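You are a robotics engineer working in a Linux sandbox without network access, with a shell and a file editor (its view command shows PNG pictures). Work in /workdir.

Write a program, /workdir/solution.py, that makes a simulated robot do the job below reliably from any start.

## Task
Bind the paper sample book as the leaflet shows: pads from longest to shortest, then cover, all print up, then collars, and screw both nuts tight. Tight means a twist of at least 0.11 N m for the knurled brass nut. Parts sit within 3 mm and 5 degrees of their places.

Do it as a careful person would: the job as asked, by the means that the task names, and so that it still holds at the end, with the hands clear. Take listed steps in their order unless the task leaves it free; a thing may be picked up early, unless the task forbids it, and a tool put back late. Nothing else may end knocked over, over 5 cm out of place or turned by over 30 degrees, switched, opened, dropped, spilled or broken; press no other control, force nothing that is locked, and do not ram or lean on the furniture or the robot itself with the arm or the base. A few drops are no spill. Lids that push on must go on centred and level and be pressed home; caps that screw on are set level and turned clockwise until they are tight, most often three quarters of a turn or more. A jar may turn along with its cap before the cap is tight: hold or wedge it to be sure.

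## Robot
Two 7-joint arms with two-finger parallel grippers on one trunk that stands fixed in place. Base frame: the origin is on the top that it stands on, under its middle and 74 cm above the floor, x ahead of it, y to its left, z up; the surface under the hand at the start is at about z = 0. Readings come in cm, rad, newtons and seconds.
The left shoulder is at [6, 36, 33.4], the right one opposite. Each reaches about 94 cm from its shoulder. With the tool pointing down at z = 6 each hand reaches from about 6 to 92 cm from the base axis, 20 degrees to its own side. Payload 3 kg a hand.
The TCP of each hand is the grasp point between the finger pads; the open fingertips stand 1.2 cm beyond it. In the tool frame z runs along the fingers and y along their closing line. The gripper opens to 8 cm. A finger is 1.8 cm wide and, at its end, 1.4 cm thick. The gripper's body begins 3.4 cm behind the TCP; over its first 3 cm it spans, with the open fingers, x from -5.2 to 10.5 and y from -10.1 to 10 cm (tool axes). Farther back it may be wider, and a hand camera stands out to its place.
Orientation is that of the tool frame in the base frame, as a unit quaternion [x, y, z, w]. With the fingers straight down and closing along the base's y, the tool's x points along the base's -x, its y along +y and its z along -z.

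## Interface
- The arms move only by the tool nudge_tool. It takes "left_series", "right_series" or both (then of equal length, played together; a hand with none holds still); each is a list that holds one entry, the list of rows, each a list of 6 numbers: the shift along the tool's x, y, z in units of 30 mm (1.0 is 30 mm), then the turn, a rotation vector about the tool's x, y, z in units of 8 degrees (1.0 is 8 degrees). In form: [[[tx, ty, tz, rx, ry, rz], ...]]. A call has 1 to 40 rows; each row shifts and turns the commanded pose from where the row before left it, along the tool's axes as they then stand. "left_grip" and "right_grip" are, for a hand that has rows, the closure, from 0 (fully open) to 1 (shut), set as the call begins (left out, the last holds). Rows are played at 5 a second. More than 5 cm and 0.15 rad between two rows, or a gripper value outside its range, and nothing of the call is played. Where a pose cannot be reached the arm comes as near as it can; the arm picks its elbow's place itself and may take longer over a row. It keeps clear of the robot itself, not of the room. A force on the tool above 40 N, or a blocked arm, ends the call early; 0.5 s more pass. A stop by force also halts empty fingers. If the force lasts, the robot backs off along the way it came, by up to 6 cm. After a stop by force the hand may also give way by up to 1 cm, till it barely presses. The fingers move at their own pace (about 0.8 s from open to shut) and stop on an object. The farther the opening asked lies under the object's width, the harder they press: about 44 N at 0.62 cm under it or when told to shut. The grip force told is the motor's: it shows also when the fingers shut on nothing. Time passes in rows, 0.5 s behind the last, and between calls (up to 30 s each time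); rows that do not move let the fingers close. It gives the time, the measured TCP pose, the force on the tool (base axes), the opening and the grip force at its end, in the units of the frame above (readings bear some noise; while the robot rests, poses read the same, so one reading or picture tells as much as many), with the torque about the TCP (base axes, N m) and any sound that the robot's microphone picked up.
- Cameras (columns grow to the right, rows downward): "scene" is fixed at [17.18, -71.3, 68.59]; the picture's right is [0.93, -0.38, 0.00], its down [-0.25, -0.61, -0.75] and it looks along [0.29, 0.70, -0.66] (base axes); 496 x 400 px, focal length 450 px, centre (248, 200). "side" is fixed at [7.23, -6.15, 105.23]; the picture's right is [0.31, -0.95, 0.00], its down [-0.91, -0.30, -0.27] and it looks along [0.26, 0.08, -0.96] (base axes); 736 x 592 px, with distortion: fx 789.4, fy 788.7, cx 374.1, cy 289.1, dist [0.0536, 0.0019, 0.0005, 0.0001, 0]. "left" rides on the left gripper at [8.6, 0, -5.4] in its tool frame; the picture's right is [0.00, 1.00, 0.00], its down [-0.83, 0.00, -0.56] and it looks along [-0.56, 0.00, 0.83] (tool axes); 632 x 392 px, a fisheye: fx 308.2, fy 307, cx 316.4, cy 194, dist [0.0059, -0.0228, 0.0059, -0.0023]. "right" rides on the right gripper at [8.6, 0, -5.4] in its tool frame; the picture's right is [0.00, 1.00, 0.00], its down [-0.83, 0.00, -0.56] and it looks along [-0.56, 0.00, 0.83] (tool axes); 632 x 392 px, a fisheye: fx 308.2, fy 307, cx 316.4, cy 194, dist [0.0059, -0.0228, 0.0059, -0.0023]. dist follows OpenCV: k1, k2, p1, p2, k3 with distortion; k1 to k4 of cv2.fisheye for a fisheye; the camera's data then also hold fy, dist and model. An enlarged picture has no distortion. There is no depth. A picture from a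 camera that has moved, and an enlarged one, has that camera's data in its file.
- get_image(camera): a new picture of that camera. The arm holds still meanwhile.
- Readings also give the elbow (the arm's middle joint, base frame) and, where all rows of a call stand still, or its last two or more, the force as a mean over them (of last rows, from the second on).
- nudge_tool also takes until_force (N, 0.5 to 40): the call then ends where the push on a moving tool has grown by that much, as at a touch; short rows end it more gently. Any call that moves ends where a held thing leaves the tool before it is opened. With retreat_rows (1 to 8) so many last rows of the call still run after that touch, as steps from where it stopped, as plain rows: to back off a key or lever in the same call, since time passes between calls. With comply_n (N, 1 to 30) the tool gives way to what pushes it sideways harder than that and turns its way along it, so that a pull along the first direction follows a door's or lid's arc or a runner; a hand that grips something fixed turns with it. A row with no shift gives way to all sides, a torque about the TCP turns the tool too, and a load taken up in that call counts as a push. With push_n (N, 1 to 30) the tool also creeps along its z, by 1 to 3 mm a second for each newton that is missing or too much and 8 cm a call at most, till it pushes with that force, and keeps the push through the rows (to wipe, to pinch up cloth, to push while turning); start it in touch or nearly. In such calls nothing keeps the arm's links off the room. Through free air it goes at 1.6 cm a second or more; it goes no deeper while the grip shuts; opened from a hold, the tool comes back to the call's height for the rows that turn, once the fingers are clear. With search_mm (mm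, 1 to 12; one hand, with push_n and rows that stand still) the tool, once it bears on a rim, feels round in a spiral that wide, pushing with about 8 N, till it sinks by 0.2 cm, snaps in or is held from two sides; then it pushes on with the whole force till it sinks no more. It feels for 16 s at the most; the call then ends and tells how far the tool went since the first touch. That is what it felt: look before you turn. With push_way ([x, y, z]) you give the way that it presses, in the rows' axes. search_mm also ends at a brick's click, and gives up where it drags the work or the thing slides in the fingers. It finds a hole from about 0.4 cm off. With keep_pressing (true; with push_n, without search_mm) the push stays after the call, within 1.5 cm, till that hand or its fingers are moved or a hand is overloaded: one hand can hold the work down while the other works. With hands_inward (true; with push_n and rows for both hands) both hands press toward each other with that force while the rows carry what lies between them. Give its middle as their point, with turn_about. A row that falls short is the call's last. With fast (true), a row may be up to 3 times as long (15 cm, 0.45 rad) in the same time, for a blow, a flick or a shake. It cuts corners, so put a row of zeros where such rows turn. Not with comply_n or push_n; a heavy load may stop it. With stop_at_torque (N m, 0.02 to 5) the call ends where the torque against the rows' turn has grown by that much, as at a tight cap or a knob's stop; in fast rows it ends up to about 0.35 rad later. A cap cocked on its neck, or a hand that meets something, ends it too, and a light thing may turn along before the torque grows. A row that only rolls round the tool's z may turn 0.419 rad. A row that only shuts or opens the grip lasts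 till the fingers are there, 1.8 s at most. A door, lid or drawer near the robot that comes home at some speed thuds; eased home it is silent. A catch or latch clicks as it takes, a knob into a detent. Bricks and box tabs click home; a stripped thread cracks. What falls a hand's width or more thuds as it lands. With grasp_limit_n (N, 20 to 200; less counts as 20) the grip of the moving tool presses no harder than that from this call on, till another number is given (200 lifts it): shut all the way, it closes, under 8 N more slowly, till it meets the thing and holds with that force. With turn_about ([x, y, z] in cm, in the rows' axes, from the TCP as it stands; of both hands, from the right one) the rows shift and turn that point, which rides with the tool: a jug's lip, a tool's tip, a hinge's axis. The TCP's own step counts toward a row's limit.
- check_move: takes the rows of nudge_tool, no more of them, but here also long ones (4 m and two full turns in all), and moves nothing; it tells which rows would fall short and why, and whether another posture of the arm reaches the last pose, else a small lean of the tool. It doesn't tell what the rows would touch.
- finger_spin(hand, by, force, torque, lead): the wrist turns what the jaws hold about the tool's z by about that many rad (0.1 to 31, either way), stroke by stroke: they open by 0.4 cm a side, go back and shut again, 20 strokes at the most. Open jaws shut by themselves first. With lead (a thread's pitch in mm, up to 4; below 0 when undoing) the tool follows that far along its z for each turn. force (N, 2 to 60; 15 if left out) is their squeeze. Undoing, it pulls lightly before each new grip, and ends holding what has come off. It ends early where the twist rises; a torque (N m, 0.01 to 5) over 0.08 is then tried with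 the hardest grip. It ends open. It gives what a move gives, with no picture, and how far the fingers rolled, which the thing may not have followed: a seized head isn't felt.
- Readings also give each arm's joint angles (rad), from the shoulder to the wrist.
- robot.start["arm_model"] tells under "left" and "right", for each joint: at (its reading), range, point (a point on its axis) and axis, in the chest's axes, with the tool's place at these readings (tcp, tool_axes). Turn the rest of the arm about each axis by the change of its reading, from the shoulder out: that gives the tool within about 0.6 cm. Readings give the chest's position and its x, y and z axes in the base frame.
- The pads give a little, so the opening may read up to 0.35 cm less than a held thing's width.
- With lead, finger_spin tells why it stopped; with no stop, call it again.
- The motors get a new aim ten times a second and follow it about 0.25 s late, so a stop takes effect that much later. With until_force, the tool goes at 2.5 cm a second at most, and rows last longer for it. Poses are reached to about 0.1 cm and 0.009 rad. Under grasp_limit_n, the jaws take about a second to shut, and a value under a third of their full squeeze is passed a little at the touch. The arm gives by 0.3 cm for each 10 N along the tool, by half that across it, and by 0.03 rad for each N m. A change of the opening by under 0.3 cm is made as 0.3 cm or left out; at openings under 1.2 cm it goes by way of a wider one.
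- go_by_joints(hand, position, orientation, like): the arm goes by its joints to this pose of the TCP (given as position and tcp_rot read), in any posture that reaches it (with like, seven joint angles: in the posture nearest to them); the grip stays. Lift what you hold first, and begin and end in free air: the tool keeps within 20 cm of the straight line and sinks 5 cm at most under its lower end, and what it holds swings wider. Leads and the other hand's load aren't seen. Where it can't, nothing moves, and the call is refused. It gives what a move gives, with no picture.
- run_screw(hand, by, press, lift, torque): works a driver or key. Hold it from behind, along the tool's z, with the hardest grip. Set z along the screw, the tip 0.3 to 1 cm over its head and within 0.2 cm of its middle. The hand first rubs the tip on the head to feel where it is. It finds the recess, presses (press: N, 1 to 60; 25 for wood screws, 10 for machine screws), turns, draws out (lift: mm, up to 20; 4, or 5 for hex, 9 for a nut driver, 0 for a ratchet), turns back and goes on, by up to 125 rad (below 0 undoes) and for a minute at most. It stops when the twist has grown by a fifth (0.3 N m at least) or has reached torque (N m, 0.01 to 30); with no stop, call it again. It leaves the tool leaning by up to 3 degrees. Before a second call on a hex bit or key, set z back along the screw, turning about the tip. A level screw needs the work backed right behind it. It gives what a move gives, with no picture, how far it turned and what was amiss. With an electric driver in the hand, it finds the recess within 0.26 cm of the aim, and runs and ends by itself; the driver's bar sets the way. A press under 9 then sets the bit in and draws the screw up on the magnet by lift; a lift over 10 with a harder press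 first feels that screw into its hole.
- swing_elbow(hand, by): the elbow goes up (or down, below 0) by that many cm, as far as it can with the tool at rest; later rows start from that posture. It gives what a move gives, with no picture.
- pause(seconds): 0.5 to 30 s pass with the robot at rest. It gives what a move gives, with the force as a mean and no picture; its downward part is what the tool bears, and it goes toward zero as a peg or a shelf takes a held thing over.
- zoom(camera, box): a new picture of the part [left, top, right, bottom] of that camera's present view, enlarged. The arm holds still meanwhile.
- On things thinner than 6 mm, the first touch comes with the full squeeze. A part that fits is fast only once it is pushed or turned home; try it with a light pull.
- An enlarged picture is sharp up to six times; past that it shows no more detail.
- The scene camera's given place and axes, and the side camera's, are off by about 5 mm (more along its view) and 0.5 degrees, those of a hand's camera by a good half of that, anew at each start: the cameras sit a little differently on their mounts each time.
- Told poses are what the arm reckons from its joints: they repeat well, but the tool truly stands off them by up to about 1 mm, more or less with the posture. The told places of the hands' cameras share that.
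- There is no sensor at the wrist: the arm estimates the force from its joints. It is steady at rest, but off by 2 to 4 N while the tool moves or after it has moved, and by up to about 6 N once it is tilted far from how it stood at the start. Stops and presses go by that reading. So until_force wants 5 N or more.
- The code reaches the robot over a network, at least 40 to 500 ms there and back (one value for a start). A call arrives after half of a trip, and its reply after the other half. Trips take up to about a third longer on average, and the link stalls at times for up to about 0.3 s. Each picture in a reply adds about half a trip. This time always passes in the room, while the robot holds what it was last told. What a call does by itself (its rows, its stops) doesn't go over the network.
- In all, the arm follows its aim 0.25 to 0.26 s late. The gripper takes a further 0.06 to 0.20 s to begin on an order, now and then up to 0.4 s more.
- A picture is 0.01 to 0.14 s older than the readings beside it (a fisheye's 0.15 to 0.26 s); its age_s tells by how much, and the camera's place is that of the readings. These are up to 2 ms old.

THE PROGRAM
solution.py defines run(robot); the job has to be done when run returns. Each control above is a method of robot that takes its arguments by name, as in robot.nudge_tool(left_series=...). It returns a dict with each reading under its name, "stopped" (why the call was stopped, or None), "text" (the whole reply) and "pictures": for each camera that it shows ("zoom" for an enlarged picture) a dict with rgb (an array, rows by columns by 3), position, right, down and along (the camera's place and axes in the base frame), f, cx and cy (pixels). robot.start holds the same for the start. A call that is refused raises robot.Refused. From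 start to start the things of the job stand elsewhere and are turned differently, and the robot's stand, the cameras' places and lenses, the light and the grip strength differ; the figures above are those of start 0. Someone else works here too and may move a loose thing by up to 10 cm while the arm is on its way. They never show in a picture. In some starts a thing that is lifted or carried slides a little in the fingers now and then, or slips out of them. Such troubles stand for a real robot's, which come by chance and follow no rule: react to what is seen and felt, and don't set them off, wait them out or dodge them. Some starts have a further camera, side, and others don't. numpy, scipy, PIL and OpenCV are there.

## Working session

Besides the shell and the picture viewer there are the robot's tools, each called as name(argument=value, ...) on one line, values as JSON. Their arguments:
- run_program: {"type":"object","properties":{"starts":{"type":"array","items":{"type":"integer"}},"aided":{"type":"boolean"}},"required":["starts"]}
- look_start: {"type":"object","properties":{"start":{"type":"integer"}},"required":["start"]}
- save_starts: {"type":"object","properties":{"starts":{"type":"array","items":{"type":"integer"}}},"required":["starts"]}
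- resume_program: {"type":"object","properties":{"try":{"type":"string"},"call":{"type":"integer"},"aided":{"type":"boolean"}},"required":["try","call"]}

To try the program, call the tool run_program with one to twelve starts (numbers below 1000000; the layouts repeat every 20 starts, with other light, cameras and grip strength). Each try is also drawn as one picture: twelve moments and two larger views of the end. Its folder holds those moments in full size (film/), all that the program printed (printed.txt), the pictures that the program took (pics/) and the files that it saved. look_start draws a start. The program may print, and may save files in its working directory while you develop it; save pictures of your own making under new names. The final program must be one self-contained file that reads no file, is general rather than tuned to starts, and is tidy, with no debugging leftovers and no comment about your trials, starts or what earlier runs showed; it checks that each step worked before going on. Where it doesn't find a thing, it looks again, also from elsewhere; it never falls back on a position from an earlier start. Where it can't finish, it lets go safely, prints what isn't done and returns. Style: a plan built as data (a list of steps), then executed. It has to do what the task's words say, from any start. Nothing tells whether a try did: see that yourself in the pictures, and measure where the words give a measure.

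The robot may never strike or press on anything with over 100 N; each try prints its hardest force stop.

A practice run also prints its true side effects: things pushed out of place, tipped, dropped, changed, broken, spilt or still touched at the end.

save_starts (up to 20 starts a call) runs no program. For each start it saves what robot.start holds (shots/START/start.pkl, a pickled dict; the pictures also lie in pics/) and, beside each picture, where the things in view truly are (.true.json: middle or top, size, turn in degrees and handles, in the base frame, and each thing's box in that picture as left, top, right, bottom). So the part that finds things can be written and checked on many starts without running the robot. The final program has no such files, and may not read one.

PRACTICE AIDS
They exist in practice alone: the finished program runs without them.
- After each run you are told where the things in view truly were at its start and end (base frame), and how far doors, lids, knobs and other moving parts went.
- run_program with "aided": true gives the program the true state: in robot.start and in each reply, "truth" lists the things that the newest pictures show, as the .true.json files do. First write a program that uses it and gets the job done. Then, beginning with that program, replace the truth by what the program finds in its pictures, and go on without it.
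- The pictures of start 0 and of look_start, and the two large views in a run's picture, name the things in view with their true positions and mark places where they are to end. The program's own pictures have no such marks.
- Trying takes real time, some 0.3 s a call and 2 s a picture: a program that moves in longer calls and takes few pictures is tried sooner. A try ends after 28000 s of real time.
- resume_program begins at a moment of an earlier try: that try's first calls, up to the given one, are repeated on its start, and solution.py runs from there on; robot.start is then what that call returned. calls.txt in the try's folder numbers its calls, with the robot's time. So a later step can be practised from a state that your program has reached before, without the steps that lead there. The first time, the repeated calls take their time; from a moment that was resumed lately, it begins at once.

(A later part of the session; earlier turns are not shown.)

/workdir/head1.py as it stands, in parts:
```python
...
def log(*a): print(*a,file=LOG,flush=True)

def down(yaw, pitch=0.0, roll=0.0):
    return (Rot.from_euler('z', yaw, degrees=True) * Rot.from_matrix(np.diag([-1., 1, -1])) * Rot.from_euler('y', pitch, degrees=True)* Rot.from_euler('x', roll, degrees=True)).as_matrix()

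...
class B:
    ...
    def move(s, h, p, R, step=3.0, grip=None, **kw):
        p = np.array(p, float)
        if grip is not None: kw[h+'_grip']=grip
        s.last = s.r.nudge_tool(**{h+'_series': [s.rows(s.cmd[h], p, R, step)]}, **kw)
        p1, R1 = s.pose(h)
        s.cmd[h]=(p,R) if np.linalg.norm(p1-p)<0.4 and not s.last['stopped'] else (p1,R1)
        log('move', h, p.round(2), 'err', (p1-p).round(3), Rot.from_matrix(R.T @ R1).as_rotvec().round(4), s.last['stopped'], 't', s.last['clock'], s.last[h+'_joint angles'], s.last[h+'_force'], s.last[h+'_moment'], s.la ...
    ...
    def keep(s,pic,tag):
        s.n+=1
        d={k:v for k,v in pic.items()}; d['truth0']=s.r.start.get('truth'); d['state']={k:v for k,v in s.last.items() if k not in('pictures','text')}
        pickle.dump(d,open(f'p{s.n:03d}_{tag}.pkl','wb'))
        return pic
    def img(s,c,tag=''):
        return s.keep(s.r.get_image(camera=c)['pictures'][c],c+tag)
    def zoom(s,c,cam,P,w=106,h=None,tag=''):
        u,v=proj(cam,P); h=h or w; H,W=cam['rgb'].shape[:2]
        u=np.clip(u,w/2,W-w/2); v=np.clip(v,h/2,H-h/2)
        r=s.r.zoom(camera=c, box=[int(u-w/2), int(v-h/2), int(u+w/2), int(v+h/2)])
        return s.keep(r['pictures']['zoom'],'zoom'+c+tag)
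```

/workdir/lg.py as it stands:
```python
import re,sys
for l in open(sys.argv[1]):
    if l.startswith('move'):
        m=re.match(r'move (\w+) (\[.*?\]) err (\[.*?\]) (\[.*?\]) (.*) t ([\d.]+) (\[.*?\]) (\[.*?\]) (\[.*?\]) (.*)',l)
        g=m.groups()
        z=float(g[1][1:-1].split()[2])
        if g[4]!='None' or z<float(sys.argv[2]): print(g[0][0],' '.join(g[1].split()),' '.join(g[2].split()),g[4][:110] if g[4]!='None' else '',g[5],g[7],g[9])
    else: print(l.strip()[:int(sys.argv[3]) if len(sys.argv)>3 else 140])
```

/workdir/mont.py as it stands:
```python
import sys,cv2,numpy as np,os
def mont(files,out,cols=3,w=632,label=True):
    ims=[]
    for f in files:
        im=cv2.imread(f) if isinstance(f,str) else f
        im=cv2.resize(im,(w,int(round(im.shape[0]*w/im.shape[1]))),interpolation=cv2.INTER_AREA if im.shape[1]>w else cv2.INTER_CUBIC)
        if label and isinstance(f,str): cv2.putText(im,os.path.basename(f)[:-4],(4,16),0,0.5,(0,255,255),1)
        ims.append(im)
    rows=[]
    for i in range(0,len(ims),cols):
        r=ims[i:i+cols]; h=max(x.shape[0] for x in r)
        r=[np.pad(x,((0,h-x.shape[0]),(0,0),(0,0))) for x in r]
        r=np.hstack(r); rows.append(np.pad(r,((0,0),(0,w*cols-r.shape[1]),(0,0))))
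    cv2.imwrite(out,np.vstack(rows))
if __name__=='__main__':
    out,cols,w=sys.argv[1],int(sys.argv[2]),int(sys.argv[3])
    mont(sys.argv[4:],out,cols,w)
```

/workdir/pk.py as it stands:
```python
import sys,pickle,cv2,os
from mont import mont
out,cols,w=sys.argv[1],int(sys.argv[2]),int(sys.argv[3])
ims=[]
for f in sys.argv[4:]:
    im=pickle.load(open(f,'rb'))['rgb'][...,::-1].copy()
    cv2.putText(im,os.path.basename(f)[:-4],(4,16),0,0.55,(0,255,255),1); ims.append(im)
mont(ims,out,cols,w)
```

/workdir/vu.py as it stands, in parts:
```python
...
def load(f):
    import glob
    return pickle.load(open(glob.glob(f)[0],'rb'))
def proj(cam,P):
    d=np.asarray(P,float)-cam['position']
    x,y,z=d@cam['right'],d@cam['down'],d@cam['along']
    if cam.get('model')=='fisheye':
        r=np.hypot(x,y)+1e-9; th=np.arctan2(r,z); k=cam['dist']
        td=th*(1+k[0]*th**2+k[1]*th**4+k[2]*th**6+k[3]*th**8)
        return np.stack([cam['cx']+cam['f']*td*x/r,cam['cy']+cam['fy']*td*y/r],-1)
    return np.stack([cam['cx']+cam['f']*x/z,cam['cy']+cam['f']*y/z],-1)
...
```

```bash
cd /workdir && python3 lg.py runs/007_start0/log.txt 10; python3 pk.py v/m.png 2 632 runs/007_start0/p00[1-9]*; python3 -c "
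import cv2,glob
print(sorted(glob.glob('runs/007_start0/film/*')))"
```

```text
===== purple
r [32.2 30.5 4.25] [-0.09 -0.08 0.04]  16.3 [-1.2, -2.4, -3.0] 6.98 0.1 
r [32.2 30.5 2.65] [-0.12 -0.08 -0.05]  17.5 [-1.8, -1.4, -0.9] 6.98 0.2 
r [32.2 30.5 2.65] [-0.07 -0.1 -0.05]  18.9 [-2.3, -1.2, -1.0] 5.54 33.4 
r [16.3 2. 4. ] [ 0.01 -0.09 0. ]  25.0 [-1.4, -2.9, -1.9] 5.54 33.6 
r [16.3 2. 1.3] [-0.01 -0.02 0.02]  26.7 [-2.1, -1.1, -1.4] 5.54 33.0 
r [16.3 2. 1.3] [-0.01 -0.02 0.01]  27.8 [-2.2, -1.4, -0.7] 6.83 0.1 
l [16.3 3. 2.9] [-0.11 -0.03 -0.02]  43.1 [0.5, 1.1, -1.8] 6.98 0.0 
l [16.3 3. 1.3] [-0.05 -0.03 0.05] stopped in row 3 (left hand): the force on the tool passed its limit at 40 N (the readings are from after the  44.6 [-0.8, 1.0, -0.7] 6.98 0.1 
l [16.25 2.97 1.35] [0.01 0.01 0. ]  46.0 [-0.3, 0.7, -0.6] 5.5 35.0 
l [29.5 3.2 9.2] [0.05 0.01 0.01]  50.9 [-0.3, 1.1, -1.4] 5.5 34.5 
l [29.46 3.19 9.19] [ 0.027 -0.042 -0.065]  51.6 [-0.3, 1.3, -1.9] 5.5 35.0 
l [29.47 3.23 9.23] [ 0.016 -0.082 -0.1 ]  52.4 [-0.4, 1.3, -1.8] 5.5 34.6 
l [29.48 3.27 9.26] [ 0.055 -0.022 -0.045]  53.2 [-0.3, 0.1, -1.8] 5.5 35.0 
l [29.46 3.23 9.25] [ 0.084 0.018 -0.045]  54.0 [-0.2, 0.1, -1.8] 5.5 35.4 
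l [29.43 3.19 9.25] [-0.017 -0.022 -0.04 ]  54.8 [0.8, 0.2, -1.6] 5.5 35.2 
l [29.5 3.22 9.24] [-0.012 -0.066 -0.035]  55.5 [0.5, 0.3, -2.4] 5.5 34.3 
settled 5 [ 0.094  0.03  -0.01 ]
l [29.5 3.22 8.04] [-0.002 0.014 -0.035]  57.4 [-0.5, 0.9, -0.2] 5.5 34.7 
l [29.5 3.22 2. ] [0.018 0.014 4.33 ] stopped in row 6 (left hand): the force on the tool changed by as much as was asked; the commanded pose now li 59.4 [-0.3, 0.8, -1.6] 5.5 34.5 
['runs/007_start0/film/00_0s.png', 'runs/007_start0/film/01_7s.png', 'runs/007_start0/film/02_12s.png', 'runs/007_start0/film/03_19s.png', 'runs/007_start0/film/04_25s.png', 'runs/007_start0/film/05_32s.png', 'runs/007_start0/film/06_32s.png', 'runs/007_start0/film/07_38s.png', 'runs/007_start0/film/08_45s.png', 'runs/007_start0/film/09_50s.png', 'runs/007_start0/film/10_56s.png', 'runs/007_start0/film/11_59s.png']
```

View /workdir/v/m.png

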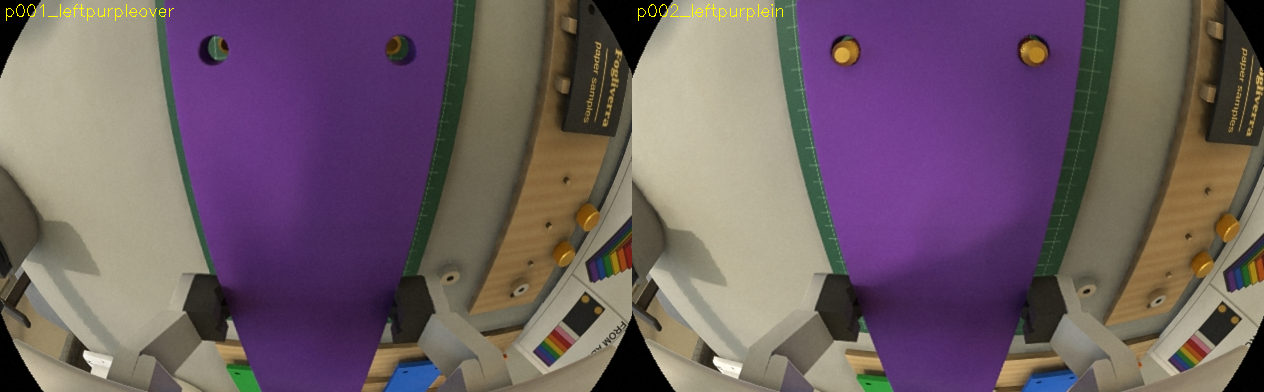

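View /workdir/runs/007_start0/film.png

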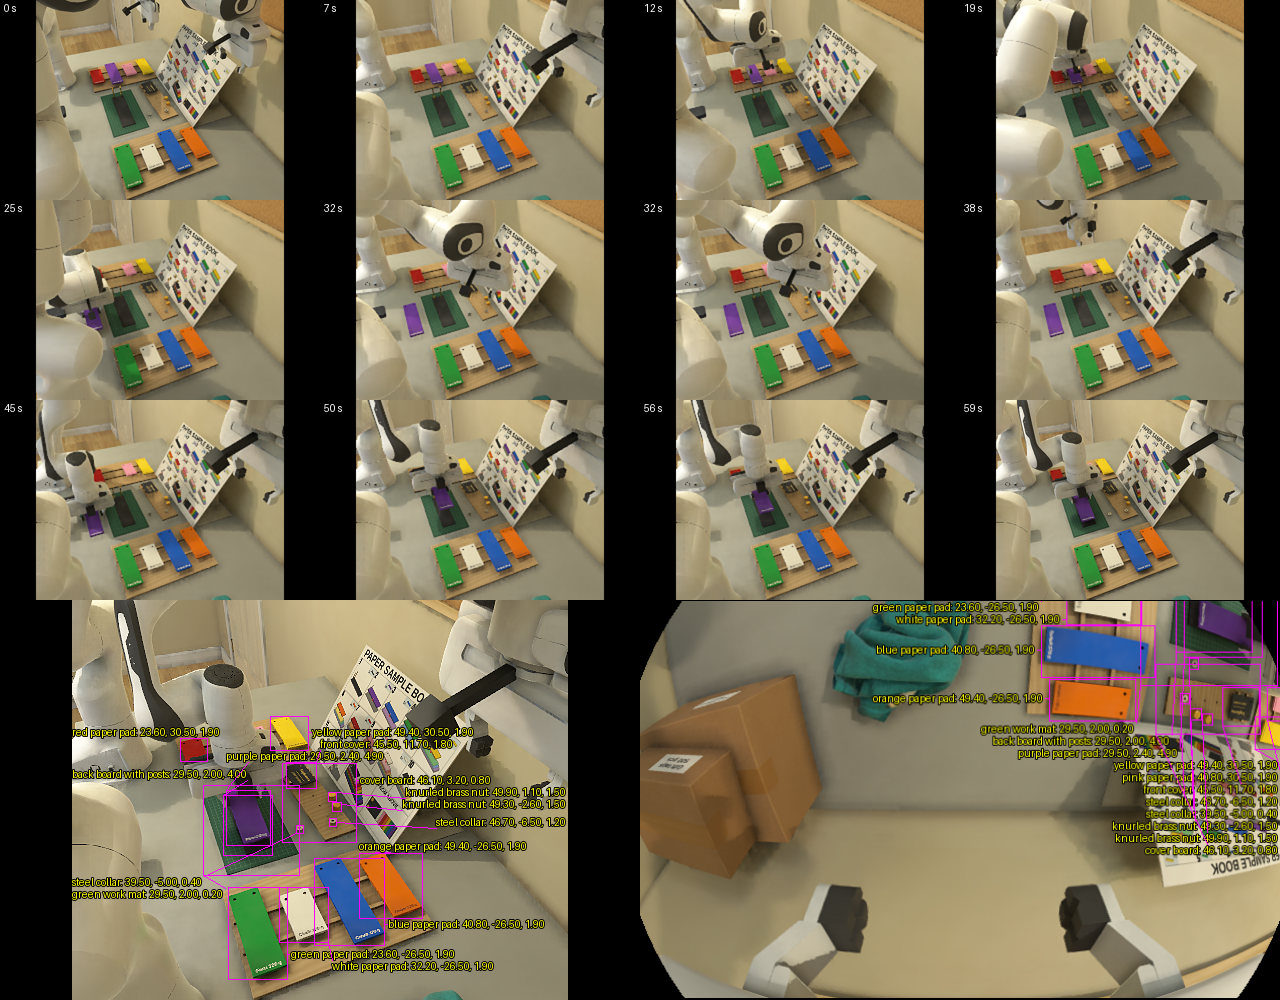

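```bash
cd /workdir && python3 -c "
import cv2,pickle
S=pickle.load(open('shots/0/start.pkl','rb'));print(S['arm_model']['left']['range'])
from mont import mont
ims=[cv2.imread('runs/007_start0/film/'+f) for f in ('08_45s.png','10_56s.png','11_59s.png')]
print(ims[0].shape)
mont([i[100:340,80:320] for i in ims],'v/m.png',3,500)
"; grep -n "16.3 \|16.25" runs/007_start0/log.txt | cut -c1-400; tail -3 runs/007_start0/log.txt
```

```text
[[-2.86234, 2.86234], [-1.72788, 1.72788], [-2.86234, 2.86234], [0.10472, 3.03687], [-2.86234, 2.86234], [-0.57596, 3.12414], [-3.64774, 2.07694]]
(400, 640, 3)
8:move right [32.2  30.5   4.25] err [-0.09 -0.08  0.04] [ 0.0028  0.0028 -0.0028] None t 16.3 [0.944, 0.932, 0.316, 1.457, -0.358, 0.812, -0.183] [-1.2, -2.4, -3.0] [0.21, -0.16, -0.03] 6.98 0.1 
13:move right [16.3 10.  11. ] err [-0.06 -0.06  0.01] [ 0.      0.     -0.0014] None t 23.6 [0.822, 0.227, 0.496, 2.494, -0.244, 0.459, -0.045] [-2.0, 0.3, -1.3] [-0.05, -0.02, -0.1] 5.54 33.1 
14:move right [16.3  2.   4. ] err [ 0.01 -0.09  0.  ] [ 0.0028 -0.     -0.0014] None t 25.0 [0.904, 0.304, 0.288, 2.69, -0.504, 0.18, 0.105] [-1.4, -2.9, -1.9] [0.15, -0.01, 0.0] 5.54 33.6 
15:move right [16.3  2.   1.3] err [-0.01 -0.02  0.02] [ 0.0028 -0.     -0.0014] None t 26.7 [1.011, 0.398, 0.164, 2.651, -0.599, 0.117, 0.187] [-2.1, -1.1, -1.4] [0.06, -0.12, 0.01] 5.54 33.0 
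16:move right [16.3  2.   1.3] err [-0.01 -0.02  0.01] [ 0.0014  0.0014 -0.0014] None t 27.8 [1.011, 0.398, 0.166, 2.651, -0.599, 0.117, 0.187] [-2.2, -1.4, -0.7] [0.09, -0.14, 0.01] 6.83 0.1 
17:move right [16.3  2.  14. ] err [-0.04 -0.06  0.  ] [-0.0028  0.     -0.0014] None t 29.5 [0.696, -0.082, 0.634, 2.749, 0.112, 0.461, -0.347] [-1.3, -2.1, -2.3] [0.23, -0.15, -0.14] 6.83 0.1 
22:move left [16.3  3.  11. ] err [-0.15  0.   -0.01] [-0.0042  0.0014  0.    ] None t 41.9 [0.876, -0.082, 0.424, 2.897, 0.093, 0.321, -0.358] [0.6, 1.3, -0.7] [-0.13, 0.0, 0.0] 6.98 0.0 
23:move left [16.3  3.   2.9] err [-0.11 -0.03 -0.02] [0.0028 0.     0.    ] None t 43.1 [1.068, 0.276, 0.086, 2.822, -0.461, 0.051, 0.042] [0.5, 1.1, -1.8] [-0.1, 0.02, 0.03] 6.98 0.0 
24:move left [16.3  3.   1.3] err [-0.05 -0.03  0.05] [ 0.0014 -0.0014  0.    ] stopped in row 3 (left hand): the force on the tool passed its limit at 40 N (the readings are from after the stop); the commanded pose is now the measured one t 44.6 [1.147, 0.34, 0.002, 2.801, -0.492, -0.002, 0.07] [-0.8, 1.0, -0.7] [-0.04, -0.12, 0.0] 6.98 0.1 
25:move left [16.25  2.97  1.35] err [0.01 0.01 0.  ] [-0.0014 -0.0014  0.    ] None t 46.0 [1.15, 0.34, -0.002, 2.801, -0.492, -0.003, 0.072] [-0.3, 0.7, -0.6] [-0.02, -0.07, 0.01] 5.5 35.0 
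26:move left [16.3  3.  11. ] err [0.   0.   0.01] [-0.0042  0.0014  0.    ] None t 47.6 [0.813, -0.086, 0.487, 2.896, 0.113, 0.323, -0.377] [0.4, 1.2, -1.9] [-0.12, 0.0, -0.03] 5.5 34.3 
27:move left [16.3  3.  11. ] err [ 0.02 -0.03 -0.01] [-0.0028 -0.      0.    ] None t 48.4 [0.815, -0.084, 0.487, 2.896, 0.112, 0.321, -0.377] [0.3, 1.3, -1.7] [-0.12, -0.01, -0.02] 5.5 35.1 
settled 5 [ 0.094  0.03  -0.01 ]
move left [29.5   3.22  8.04] err [-0.002  0.014 -0.035] [0.0028 0.     0.    ] None t 57.4 [0.635, 0.164, 0.279, 2.705, -0.155, 0.284, -0.511] [-0.5, 0.9, -0.2] [-0.05, -0.11, 0.02] 5.5 34.7 
move left [29.5   3.22  2.  ] err [0.018 0.014 4.33 ] [ 0.0028  0.     -0.0014] stopped in row 6 (left hand): the force on the tool changed by as much as was asked; the commanded pose now lies on the row's line, as far along as the tool got t 59.4 [0.658, 0.222, 0.239, 2.693, -0.215, 0.239, -0.468] [-0.3, 0.8, -1.6] [-0.02, -0.13, 0.09] 5.5 34.5 
```

View /workdir/v/m.png

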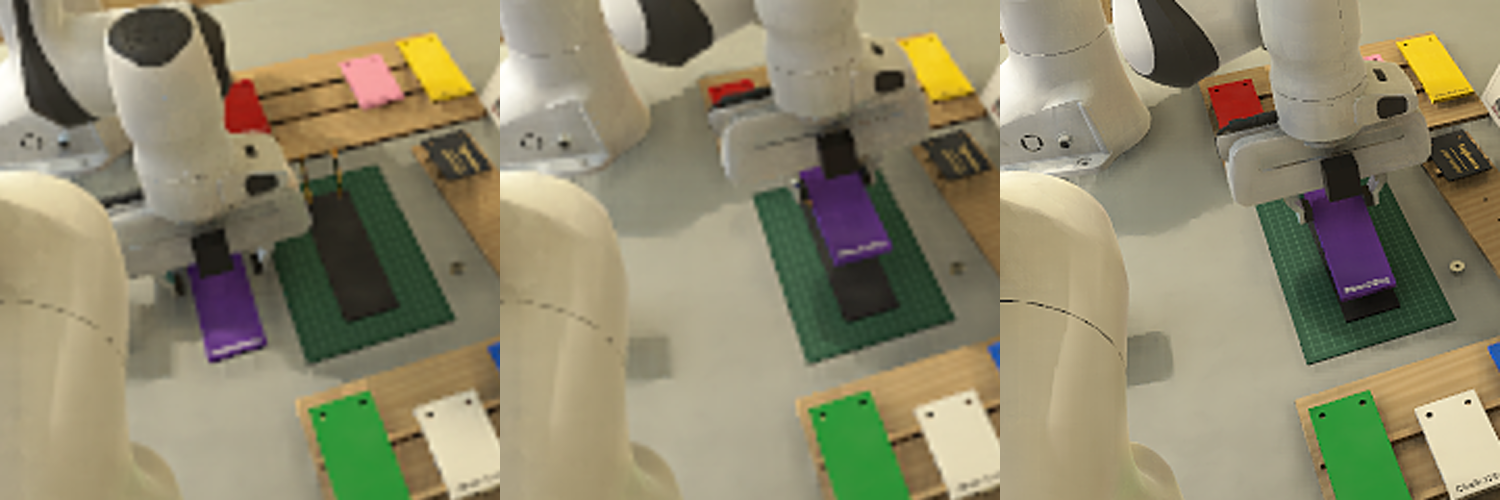

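```bash
cd /workdir && tail -8 runs/007_start0/calls.txt | cut -c1-200; python3 - <<'EOF'
from vu import *
from mont import mont
ims=[]
for s in (30,34,39):
  for n in ('007','009','011'):
    d=load(f'runs/005_start{s}/p{n}*')
    bk=d['truth0'][0]; c=np.array(bk['centre']); a=np.radians(bk['yaw']+180)
    t=c+8.8*np.array([np.cos(a),np.sin(a),0])+1.8*np.array([np.sin(a),-np.cos(a),0]); t[2]=7.0
    u,v=proj(d,t).astype(int)
    im=np.pad(d['rgb'],((100,100),(100,100),(0,0)))[v+100-70:v+100+70,u+100-70:u+100+70,::-1]
    ims.append(im.copy())
mont(ims,'v/m.png',3,420)
EOF
```

```text
31 53.2 s nudge_tool
32 54.0 s nudge_tool
33 54.8 s nudge_tool
34 55.5 s nudge_tool
35 55.6 s get_image
36 57.4 s nudge_tool
37 57.5 s get_image
38 59.4 s nudge_tool
```

View /workdir/v/m.png

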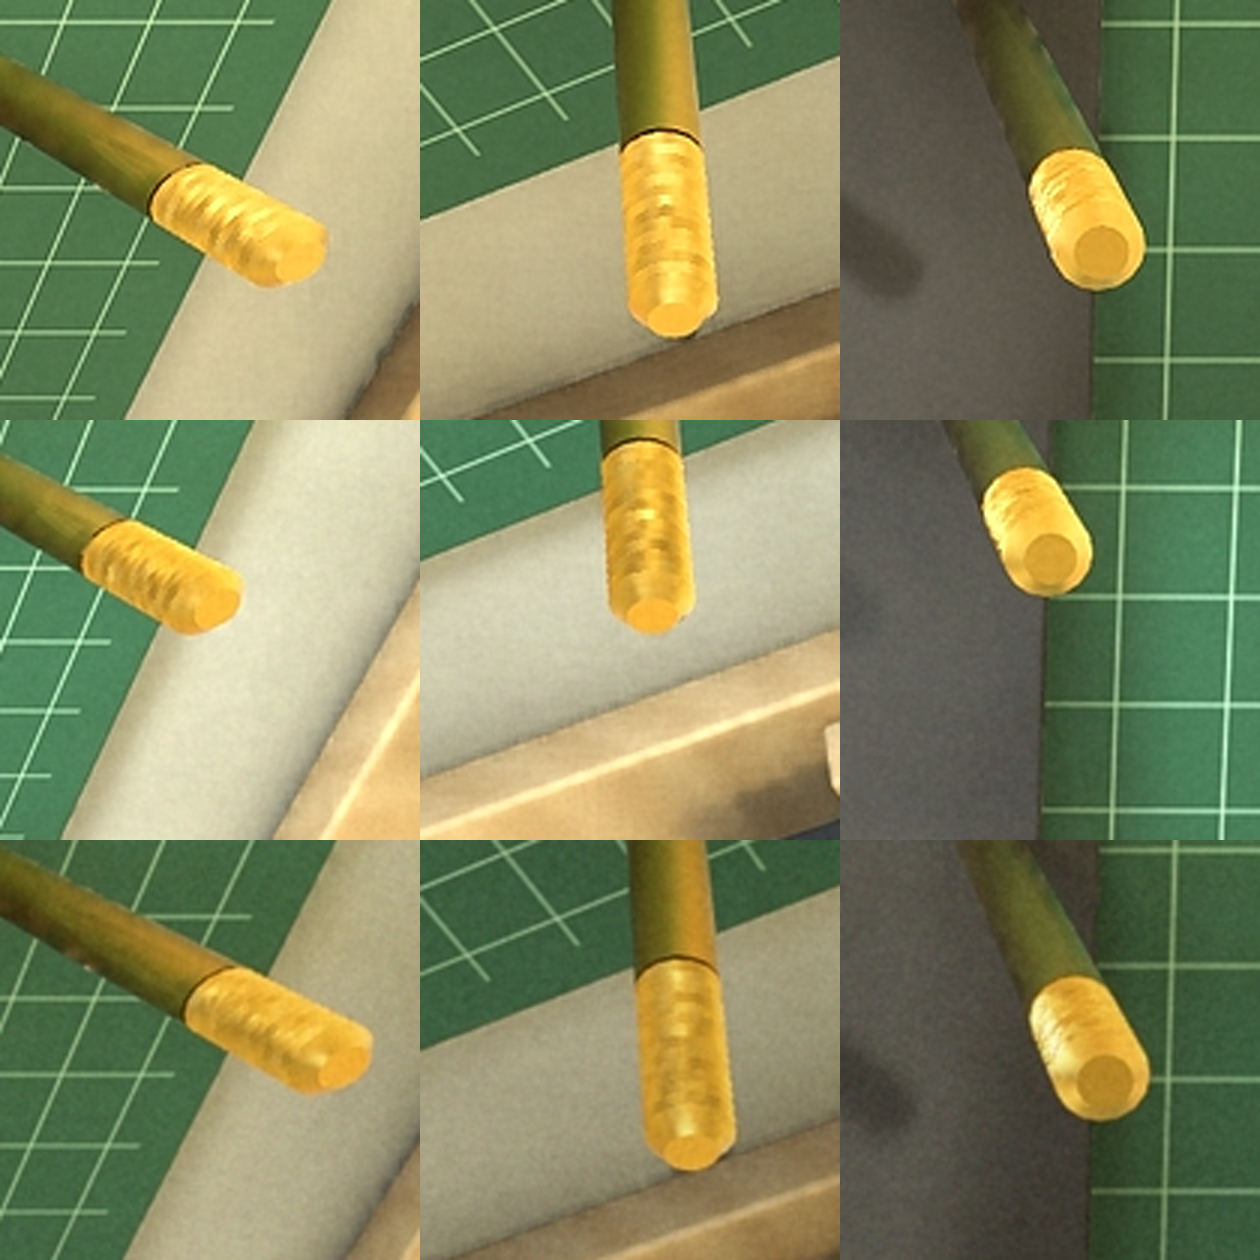

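```bash
cd /workdir && cat head1.py > solution.py && cat >> solution.py <<'EOF'
def run(robot):
    b=B(robot); L=down(-90)
    p=np.array([29.5,3.22,9.24]); b.cmd['left']=(p,L)
    c=b.img('left')
    for i in range(12):
        p=p-[0,0,0.6 if i<2 else 0.25]
        b.move('left',p,L,step=0.15)
        r=robot.zoom(camera='left',box=[180,0,440,110]); b.keep(r['pictures']['zoom'],'z%.2f'%p[2])
        log([ (t['name'][:6],t['centre'],t['yaw'],t['tilt']) for t in r['truth'] if t['name'][:4] in('back','purp')])
EOF
```

```text
(no output)
```

resume_program(try="007_start0", call=34, aided=true)

```text
start 0: the program ran to its end; ended at 70 s after 25 calls; force stops 1, the hardest at 40 N; side effects: pad purple is still touched; picture: runs/008_start0/film.png
truly, at the start (base frame, cm): back board with posts middle [29.5, 2.0, 3.9], turned -90.0 degrees; purple paper pad middle [32.2, 30.5, 1.9], turned -90.0 degrees; blue paper pad middle [40.8, -26.5, 1.9], turned -90.0 degrees; green paper pad middle [23.6, -26.5, 1.9], turned -90.0 degrees; yellow paper pad middle [49.4, 30.5, 1.9], turned -90.0 degrees; orange paper pad middle [49.4, -26.5, 1.9], turned -90.0 degrees; red paper pad middle [23.6, 30.5, 1.9], turned -90.0 degrees; pink paper pad middle [40.8, 30.5, 1.9], turned -90.0 degrees; white paper pad middle [32.2, -26.5, 1.9], turned -90.0 degrees; front cover middle [45.5, 11.7, 1.8], turned -86.0 degrees; steel collar middle [46.7, -6.5, 1.2], turned -113.0 degrees; steel collar middle [39.5, -5.0, 0.4], turned 124.0 degrees; knurled brass nut middle [49.3, -2.6, 1.5], turned -127.0 degrees; knurled brass nut middle [49.9, 1.1, 1.5], turned 22.0 degrees; sample book leaflet middle [62.6, 2.0, 13.3], turned -90.0 degrees; left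 pad board middle [36.5, 30.5, 0.8], turned -90.0 degrees
truly, at the end (base frame, cm): back board with posts middle [29.5, 2.0, 3.9], turned -90.0 degrees; purple paper pad middle [29.5, 2.3, 4.5], turned -90.0 degrees; blue paper pad middle [40.8, -26.5, 1.9], turned -90.0 degrees; green paper pad middle [23.6, -26.5, 1.9], turned -90.0 degrees; yellow paper pad middle [49.4, 30.5, 1.9], turned -90.0 degrees; orange paper pad middle [49.4, -26.5, 1.9], turned -90.0 degrees; red paper pad middle [23.6, 30.5, 1.9], turned -90.0 degrees; pink paper pad middle [40.8, 30.5, 1.9], turned -90.0 degrees; white paper pad middle [32.2, -26.5, 1.9], turned -90.0 degrees; front cover middle [45.5, 11.7, 1.8], turned -86.0 degrees; steel collar middle [46.7, -6.5, 1.2], turned -113.0 degrees; steel collar middle [39.5, -5.0, 0.4], turned 124.0 degrees; knurled brass nut middle [49.3, -2.6, 1.5], turned -127.0 degrees; knurled brass nut middle [49.9, 1.1, 1.5], turned 22.0 degrees; green work mat middle [29.5, 2.0, 0.2], turned -90.0 degrees; cover board middle [46.1, 3.2, 0.8], turned -86.0 degrees
```

```bash
cd /workdir && python3 lg.py runs/008_start0/log.txt 10; python3 - <<'EOF'
from vu import *
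from mont import mont
import glob
ims=[]
for f in sorted(glob.glob('runs/008_start0/p0*z*.pkl')):
    d=load(f); im=d['rgb'][...,::-1].copy(); print(im.shape,end='')
    cv2.putText(im,f[-12:-4],(250,30),0,0.7,(0,255,255),2); ims.append(im)
mont(ims,'v/m.png',3,520)
EOF
```

```text
l [29.5 3.22 8.64] [ 0.05 0.01 -0.03]  57.0 [1.0, 0.1, -1.3] 5.5 35.2 
[('back b', [29.5, 2.0, 3.9], -90.0, 0), ('purple', [29.5, 2.3, 7.6], -90.0, 0)]
l [29.5 3.22 8.04] [-0.02 -0.01 -0.01]  58.6 [0.1, 2.5, -0.4] 5.5 35.0 
[('back b', [29.5, 2.0, 3.9], -90.0, 0), ('purple', [29.5, 2.2, 7.0], -90.0, 0)]
l [29.5 3.22 7.79] [ 0.02 -0.03 -0.02]  59.7 [-0.1, 2.1, -0.5] 5.5 34.9 
[('back b', [29.5, 2.0, 3.9], -90.0, 0), ('purple', [29.5, 2.2, 6.7], -90.0, 0)]
l [29.5 3.22 7.54] [ 0.01 -0.01 -0.08]  60.8 [-0.6, 1.2, -0.6] 5.5 35.1 
[('back b', [29.5, 2.0, 3.9], -90.0, 0), ('purple', [29.5, 2.2, 6.5], -90.0, 0)]
l [29.5 3.22 7.29] [ 0.01 0. -0.01]  61.9 [-0.9, 0.8, 0.0] 5.5 34.8 
[('back b', [29.5, 2.0, 3.9], -90.0, 0), ('purple', [29.5, 2.2, 6.3], -90.0, 0)]
l [29.5 3.22 7.04] [ 0.03 -0.01 -0.02]  63.0 [-1.1, 1.1, -0.1] 5.5 34.7 
[('back b', [29.5, 2.0, 3.9], -90.0, 0), ('purple', [29.5, 2.2, 6.0], -90.0, 0)]
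l [29.5 3.22 6.79] [ 0. 0. -0.]  64.2 [-1.6, 0.9, -1.4] 5.5 34.9 
[('back b', [29.5, 2.0, 3.9], -90.0, 0), ('purple', [29.5, 2.2, 5.8], -90.0, 0)]
l [29.5 3.22 6.54] [-0.02 0. -0. ]  65.3 [0.5, 0.5, -0.9] 5.5 34.2 
[('back b', [29.5, 2.0, 3.9], -90.0, 0), ('purple', [29.5, 2.3, 5.5], -90.0, 0)]
l [29.5 3.22 6.29] [ 0. -0.01 0.05]  66.4 [-0.2, 1.0, 0.0] 5.5 35.2 
[('back b', [29.5, 2.0, 3.9], -90.0, 0), ('purple', [29.5, 2.3, 5.3], -90.0, 0)]
l [29.5 3.22 6.04] [-0.01 0.01 0.04]  67.5 [-1.8, 1.4, -0.9] 5.5 34.6 
[('back b', [29.5, 2.0, 3.9], -90.0, 0), ('purple', [29.5, 2.3, 5.1], -90.0, 0)]
l [29.5 3.22 5.79] [-0.01 -0.01 0.06]  68.6 [-0.3, 2.1, -0.3] 5.5 35.0 
[('back b', [29.5, 2.0, 3.9], -90.0, 0), ('purple', [29.5, 2.3, 4.8], -90.0, 0)]
l [29.5 3.22 5.54] [-0.01 0.01 0.04]  69.7 [-1.0, 1.9, 0.1] 5.5 34.9 
[('back b', [29.5, 2.0, 3.9], -90.0, 0), ('purple', [29.5, 2.3, 4.5], -90.0, 0)]
(632, 632, 3)(632, 632, 3)(632, 632, 3)(632, 632, 3)(632, 632, 3)(632, 632, 3)(632, 632, 3)(632, 632, 3)(632, 632, 3)(632, 632, 3)(632, 632, 3)(632, 632, 3)
```

View /workdir/v/m.png

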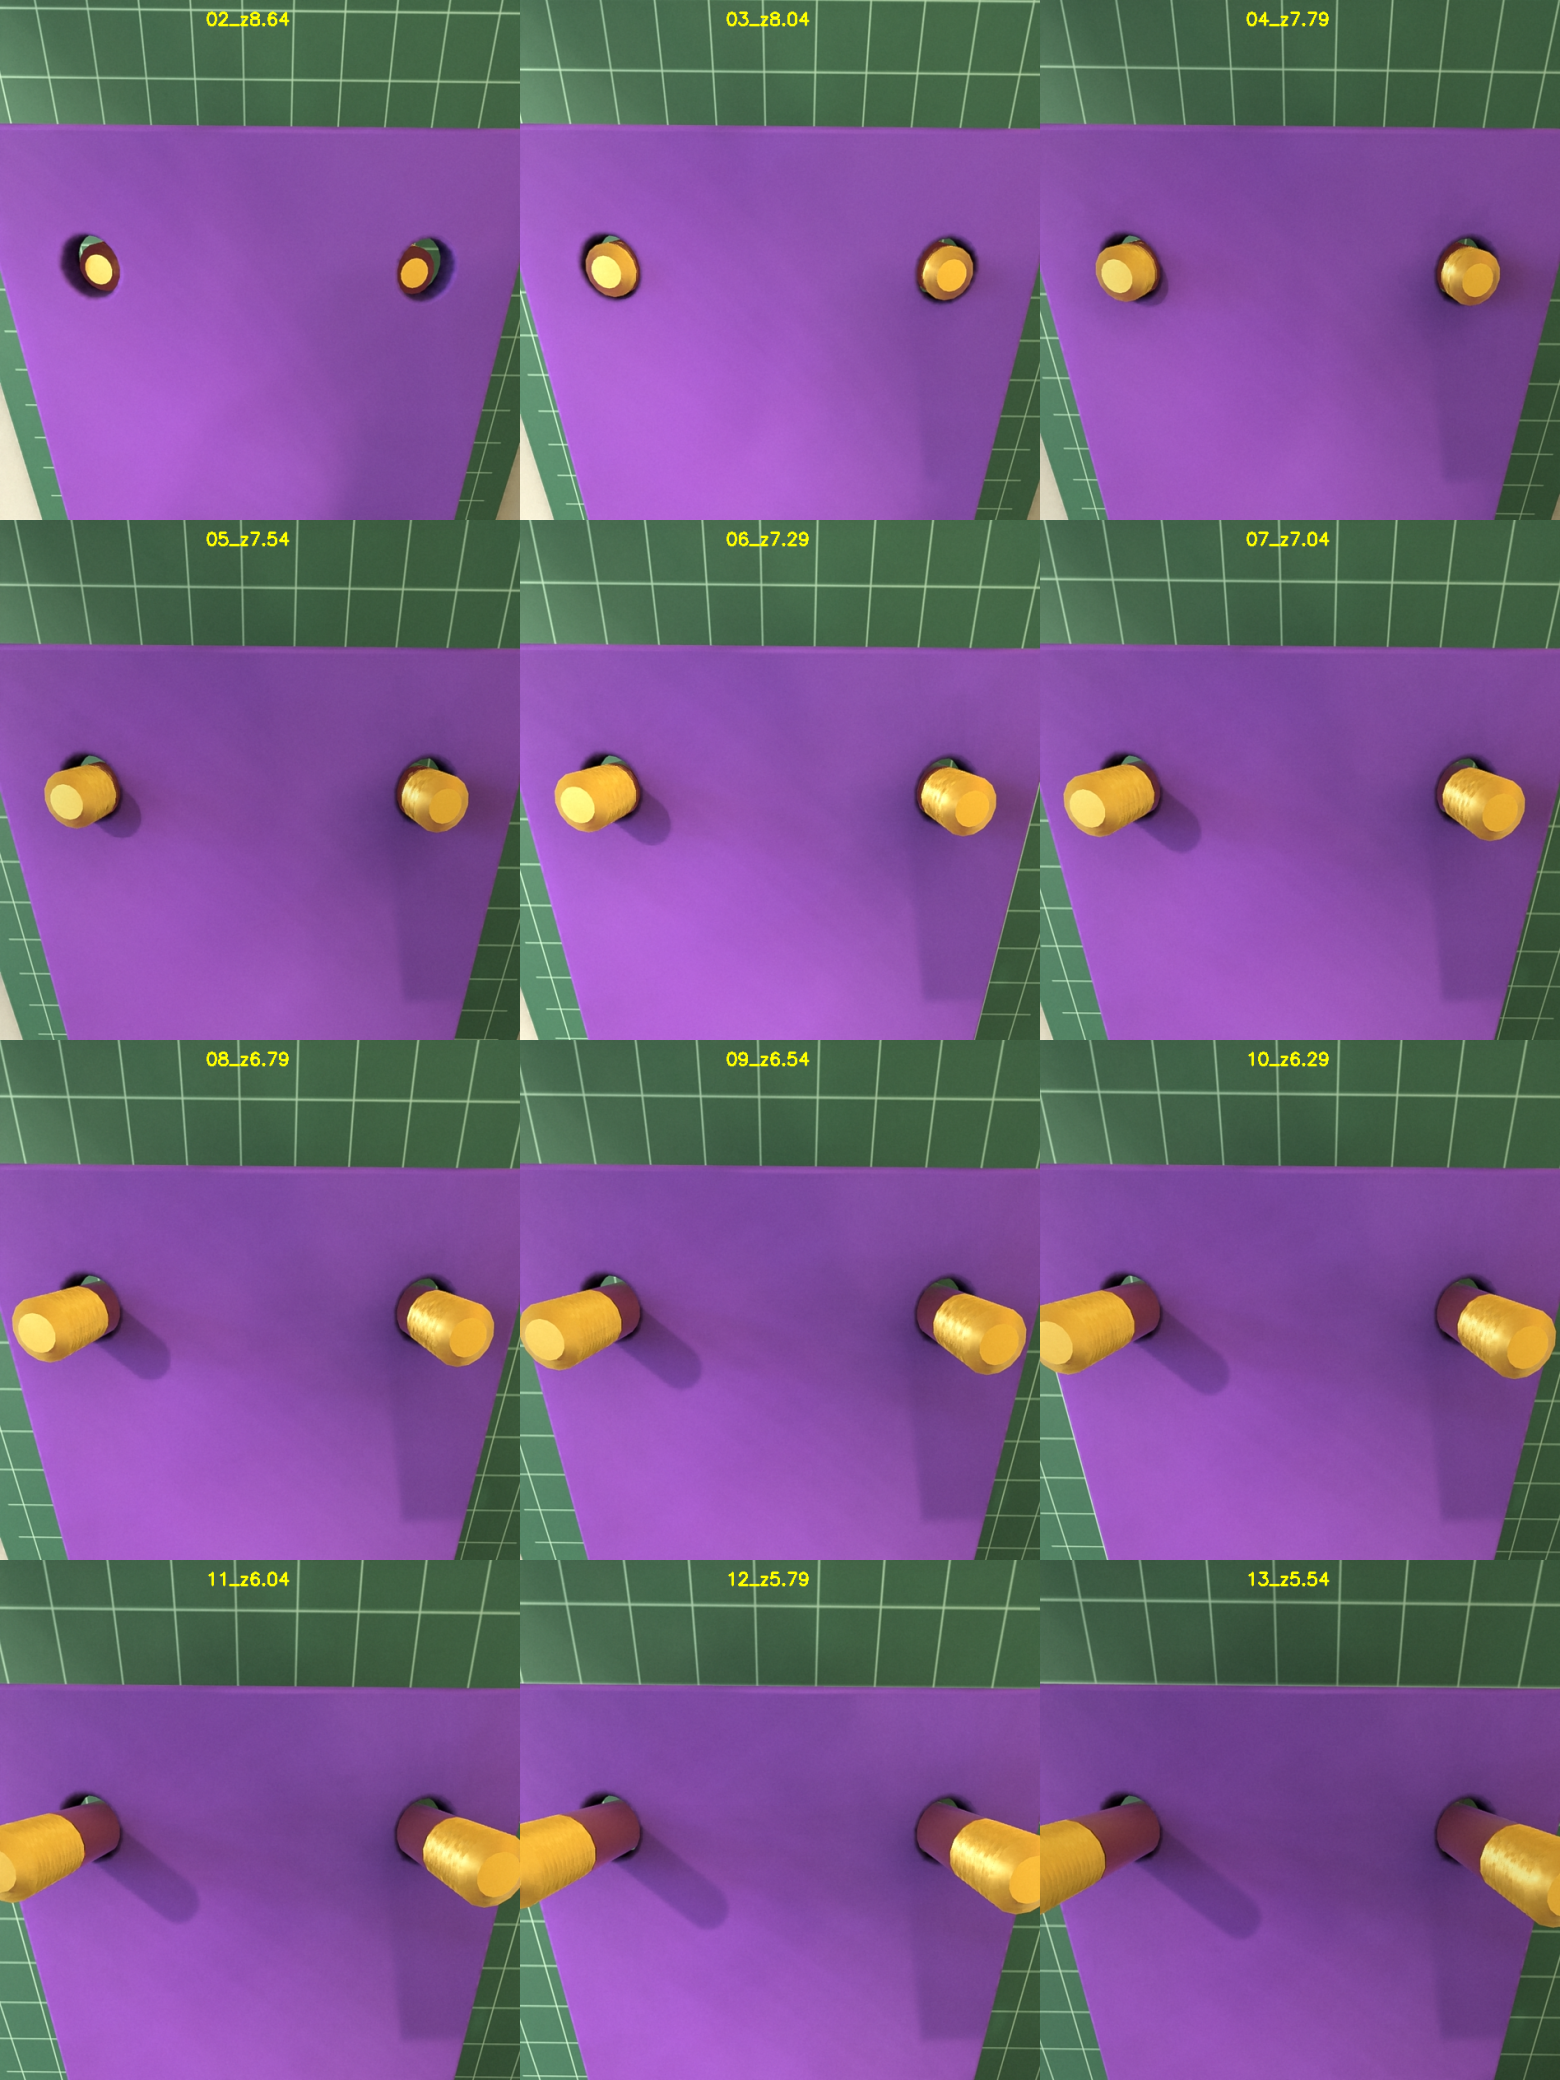

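```bash
cd /workdir && cat head1.py > solution.py && cat >> solution.py <<'EOF'
def edge(b):
    r=b.r.zoom(camera='left',box=[180,0,440,110]); im=b.keep(r['pictures']['zoom'],'z')['rgb'].astype(float)
    m=(im[:,290:340,2]-im[:,290:340,1]).mean(1)
    return int(np.argmax(m>15)),[ (t['centre'],t['yaw']) for t in r['truth'] if t['name'][:4] in('back',)]
def run(robot):
    b=B(robot); L=down(-90)
    p=np.array([29.5,3.22,9.24]); b.cmd['left']=(p,L)
    b.move('left',p-[0,0,1.2],L,step=0.15)
    e0=edge(b)[0]
    for step in (0.15,0.4):
      for dx,dy in [(0,-0.05),(0,-0.15),(0,0),(0,0.1),(0.1,0),(-0.1,0)]:
        q=p+[dx,dy,-1.2]
        b.move('left',q,L)
        b.move('left',q-[0,0,4.5],L,step=step,until_force=8)
        e=edge(b); log('trial',step,dx,dy,e,b.last['stopped'] and 'STOP')
        if abs(e[0]-e0)>25:
            return
        b.move('left',q,L,step=0.4)
        log('up',edge(b))
EOF
```

```text
(no output)
```

resume_program(try="007_start0", call=34, aided=true)

```text
start 0: the program ran to its end; ended at 111 s after 35 calls; force stops 0; side effects: pad purple is still touched; picture: runs/009_start0/film.png
truly, at the start (base frame, cm): back board with posts middle [29.5, 2.0, 3.9], turned -90.0 degrees; purple paper pad middle [32.2, 30.5, 1.9], turned -90.0 degrees; blue paper pad middle [40.8, -26.5, 1.9], turned -90.0 degrees; green paper pad middle [23.6, -26.5, 1.9], turned -90.0 degrees; yellow paper pad middle [49.4, 30.5, 1.9], turned -90.0 degrees; orange paper pad middle [49.4, -26.5, 1.9], turned -90.0 degrees; red paper pad middle [23.6, 30.5, 1.9], turned -90.0 degrees; pink paper pad middle [40.8, 30.5, 1.9], turned -90.0 degrees; white paper pad middle [32.2, -26.5, 1.9], turned -90.0 degrees; front cover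 middle [45.5, 11.7, 1.8], turned -86.0 degrees; steel collar middle [46.7, -6.5, 1.2], turned -113.0 degrees; steel collar middle [39.5, -5.0, 0.4], turned 124.0 degrees; knurled brass nut middle [49.3, -2.6, 1.5], turned -127.0 degrees; knurled brass nut middle [49.9, 1.1, 1.5], turned 22.0 degrees; sample book leaflet middle [62.6, 2.0, 13.3], turned -90.0 degrees; left pad board middle [36.5, 30.5, 0.8], turned -90.0 degrees
truly, at the end (base frame, cm): back board with posts middle [29.5, 1.7, 3.9], turned -89.0 degrees; purple paper pad middle [29.6, 2.3, 4.7], turned -89.0 degrees; blue paper pad middle [40.8, -26.5, 1.9], turned -90.0 degrees; green paper pad middle [23.6, -26.5, 1.9], turned -90.0 degrees; yellow paper pad middle [49.4, 30.5, 1.9], turned -90.0 degrees; orange paper pad middle [49.4, -26.5, 1.9], turned -90.0 degrees; red paper pad middle [23.6, 30.5, 1.9], turned -90.0 degrees; pink paper pad middle [40.8, 30.5, 1.9], turned -90.0 degrees; white paper pad middle [32.2, -26.5, 1.9], turned -90.0 degrees; front cover middle [45.5, 11.7, 1.8], turned -86.0 degrees; steel collar middle [46.7, -6.5, 1.2], turned -113.0 degrees; steel collar middle [39.5, -5.0, 0.4], turned 124.0 degrees; knurled brass nut middle [49.3, -2.6, 1.5], turned -127.0 degrees; knurled brass nut middle [49.9, 1.1, 1.5], turned 22.0 degrees; green work mat middle [29.5, 2.0, 0.2], turned -90.0 degrees; cover board middle [46.1, 3.2, 0.8], turned -86.0 degrees
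```

```bash
cd /workdir && python3 lg.py runs/009_start0/log.txt 0
```

```text
trial 0.15 0 -0.05 (153, [([29.5, 2.0, 3.9], -90.0)]) None
up (153, [([29.5, 2.0, 3.9], -90.0)])
trial 0.15 0 -0.15 (151, [([29.5, 1.9, 3.9], -90.0)]) None
up (151, [([29.5, 1.9, 3.9], -90.0)])
trial 0.15 0 0 (151, [([29.5, 2.1, 3.9], -90.0)]) None
up (151, [([29.5, 2.1, 3.9], -90.0)])
l [29.5 3.32 3.54] [0. 0.04 2.77] stopped in row 16 (left hand): the force on the tool changed by as much as was asked; the commanded pose now l 94.1 [-0.5, 0.2, 0.5] 5.5 35.1 
trial 0.15 0 0.1 (155, [([29.5, 2.0, 3.9], -90.0)]) STOP
up (155, [([29.5, 2.0, 3.9], -90.0)])
l [29.6 3.22 3.54] [ 0.06 -0.1 3.11] stopped in row 11 (left hand): the force on the tool changed by as much as was asked; the commanded pose now l 99.7 [-0.9, 0.7, -0.5] 5.5 34.3 
trial 0.15 0.1 0 (156, [([29.6, 1.8, 3.9], -90.0)]) STOP
up (156, [([29.6, 1.9, 3.9], -90.0)])
l [29.4 3.22 3.54] [-0.1 0.04 2.71] stopped in row 15 (left hand): the force on the tool changed by as much as was asked; the commanded pose now l 105.7 [-0.5, -0.3, -1.1] 5.5 34.6 
trial 0.15 -0.1 0 (176, [([29.4, 1.8, 3.9], -90.0)]) STOP
up (176, [([29.4, 1.8, 3.9], -90.0)])
l [29.5 3.17 3.54] [ 0.04 -0.03 2.71] stopped in row 7 (left hand): the force on the tool changed by as much as was asked; the commanded pose now li 110.3 [-1.9, -0.4, -1.3] 5.5 35.0 
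trial 0.4 0 -0.05 (179, [([29.5, 1.7, 3.9], -89.0)]) STOP
```

```bash
cd /workdir && python3 pk.py v/m.png 4 400 $(ls runs/009_start0/p0*.pkl | tail -8); python3 -c "
import cv2,glob
from mont import mont
f=sorted(glob.glob('runs/009_start0/film/*'))
mont([cv2.imread(i)[130:310,140:320] for i in f[-4:]],'v/m2.png',4,400)
a=cv2.imread('v/m.png');b=cv2.imread('v/m2.png')
import numpy as np
cv2.imwrite('v/m.png',np.vstack([a,b]))
print(f[-4:])"; grep -B1 -A1 stopped runs/009_start0/log.txt | grep ^move | sed 's/stopped in.*got//' | cut -c1-250
```

```text
['runs/009_start0/film/08_100s.png', 'runs/009_start0/film/09_106s.png', 'runs/009_start0/film/10_106s.png', 'runs/009_start0/film/11_111s.png']
move left [29.5   3.32  8.04] err [ 0.03 -0.06  0.15] [0.0028 0.     0.    ] None t 90.4 [0.604, 0.157, 0.307, 2.705, -0.162, 0.29, -0.508] [0.1, 0.2, -2.1] [-0.06, 0.0, 0.04] 5.5 34.8 
move left [29.5   3.32  3.54] err [0.   0.04 2.77] [-0.0014  0.0042  0.0028]  t 94.1 [0.642, 0.222, 0.251, 2.693, -0.248, 0.244, -0.442] [-0.5, 0.2, 0.5] [0.06, -0.08, 0.04] 5.5 35.1 
move left [29.6   3.22  8.04] err [ 0.02 -0.09 -0.01] [ 0.0014 -0.0014  0.0028] None t 96.9 [0.602, 0.166, 0.309, 2.7, -0.169, 0.286, -0.503] [-1.2, 1.3, -2.0] [-0.18, -0.06, 0.02] 5.5 34.5 
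move left [29.6   3.22  3.54] err [ 0.06 -0.1   3.11] [ 0.0014 -0.0014  0.    ]  t 99.7 [0.623, 0.215, 0.274, 2.691, -0.223, 0.248, -0.464] [-0.9, 0.7, -0.5] [0.02, 0.03, 0.04] 5.5 34.3 
move left [29.4   3.22  8.04] err [-0.14  0.   -0.03] [ 0.0014 -0.0014  0.0028] None t 102.1 [0.602, 0.162, 0.314, 2.709, -0.171, 0.283, -0.496] [-0.5, 0.9, -2.1] [-0.05, -0.12, 0.04] 5.5 34.4 
move left [29.4   3.22  3.54] err [-0.1   0.04  2.71] [0.0028 0.     0.0028]  t 105.7 [0.632, 0.223, 0.265, 2.697, -0.244, 0.237, -0.443] [-0.5, -0.3, -1.1] [0.0, -0.07, 0.07] 5.5 34.6 
move left [29.5   3.17  8.04] err [ 0.03 -0.    0.05] [ 0.0014 -0.0014 -0.0071] None t 108.4 [0.595, 0.164, 0.316, 2.704, -0.171, 0.286, -0.494] [-0.8, 1.9, -2.7] [-0.2, -0.13, 0.02] 5.5 34.8 
move left [29.5   3.17  3.54] err [ 0.04 -0.03  2.71] [ 0.0014 -0.0042 -0.0071]  t 110.3 [0.625, 0.229, 0.267, 2.691, -0.244, 0.236, -0.44] [-1.9, -0.4, -1.3] [0.1, -0.15, -0.03] 5.5 35.0 
```

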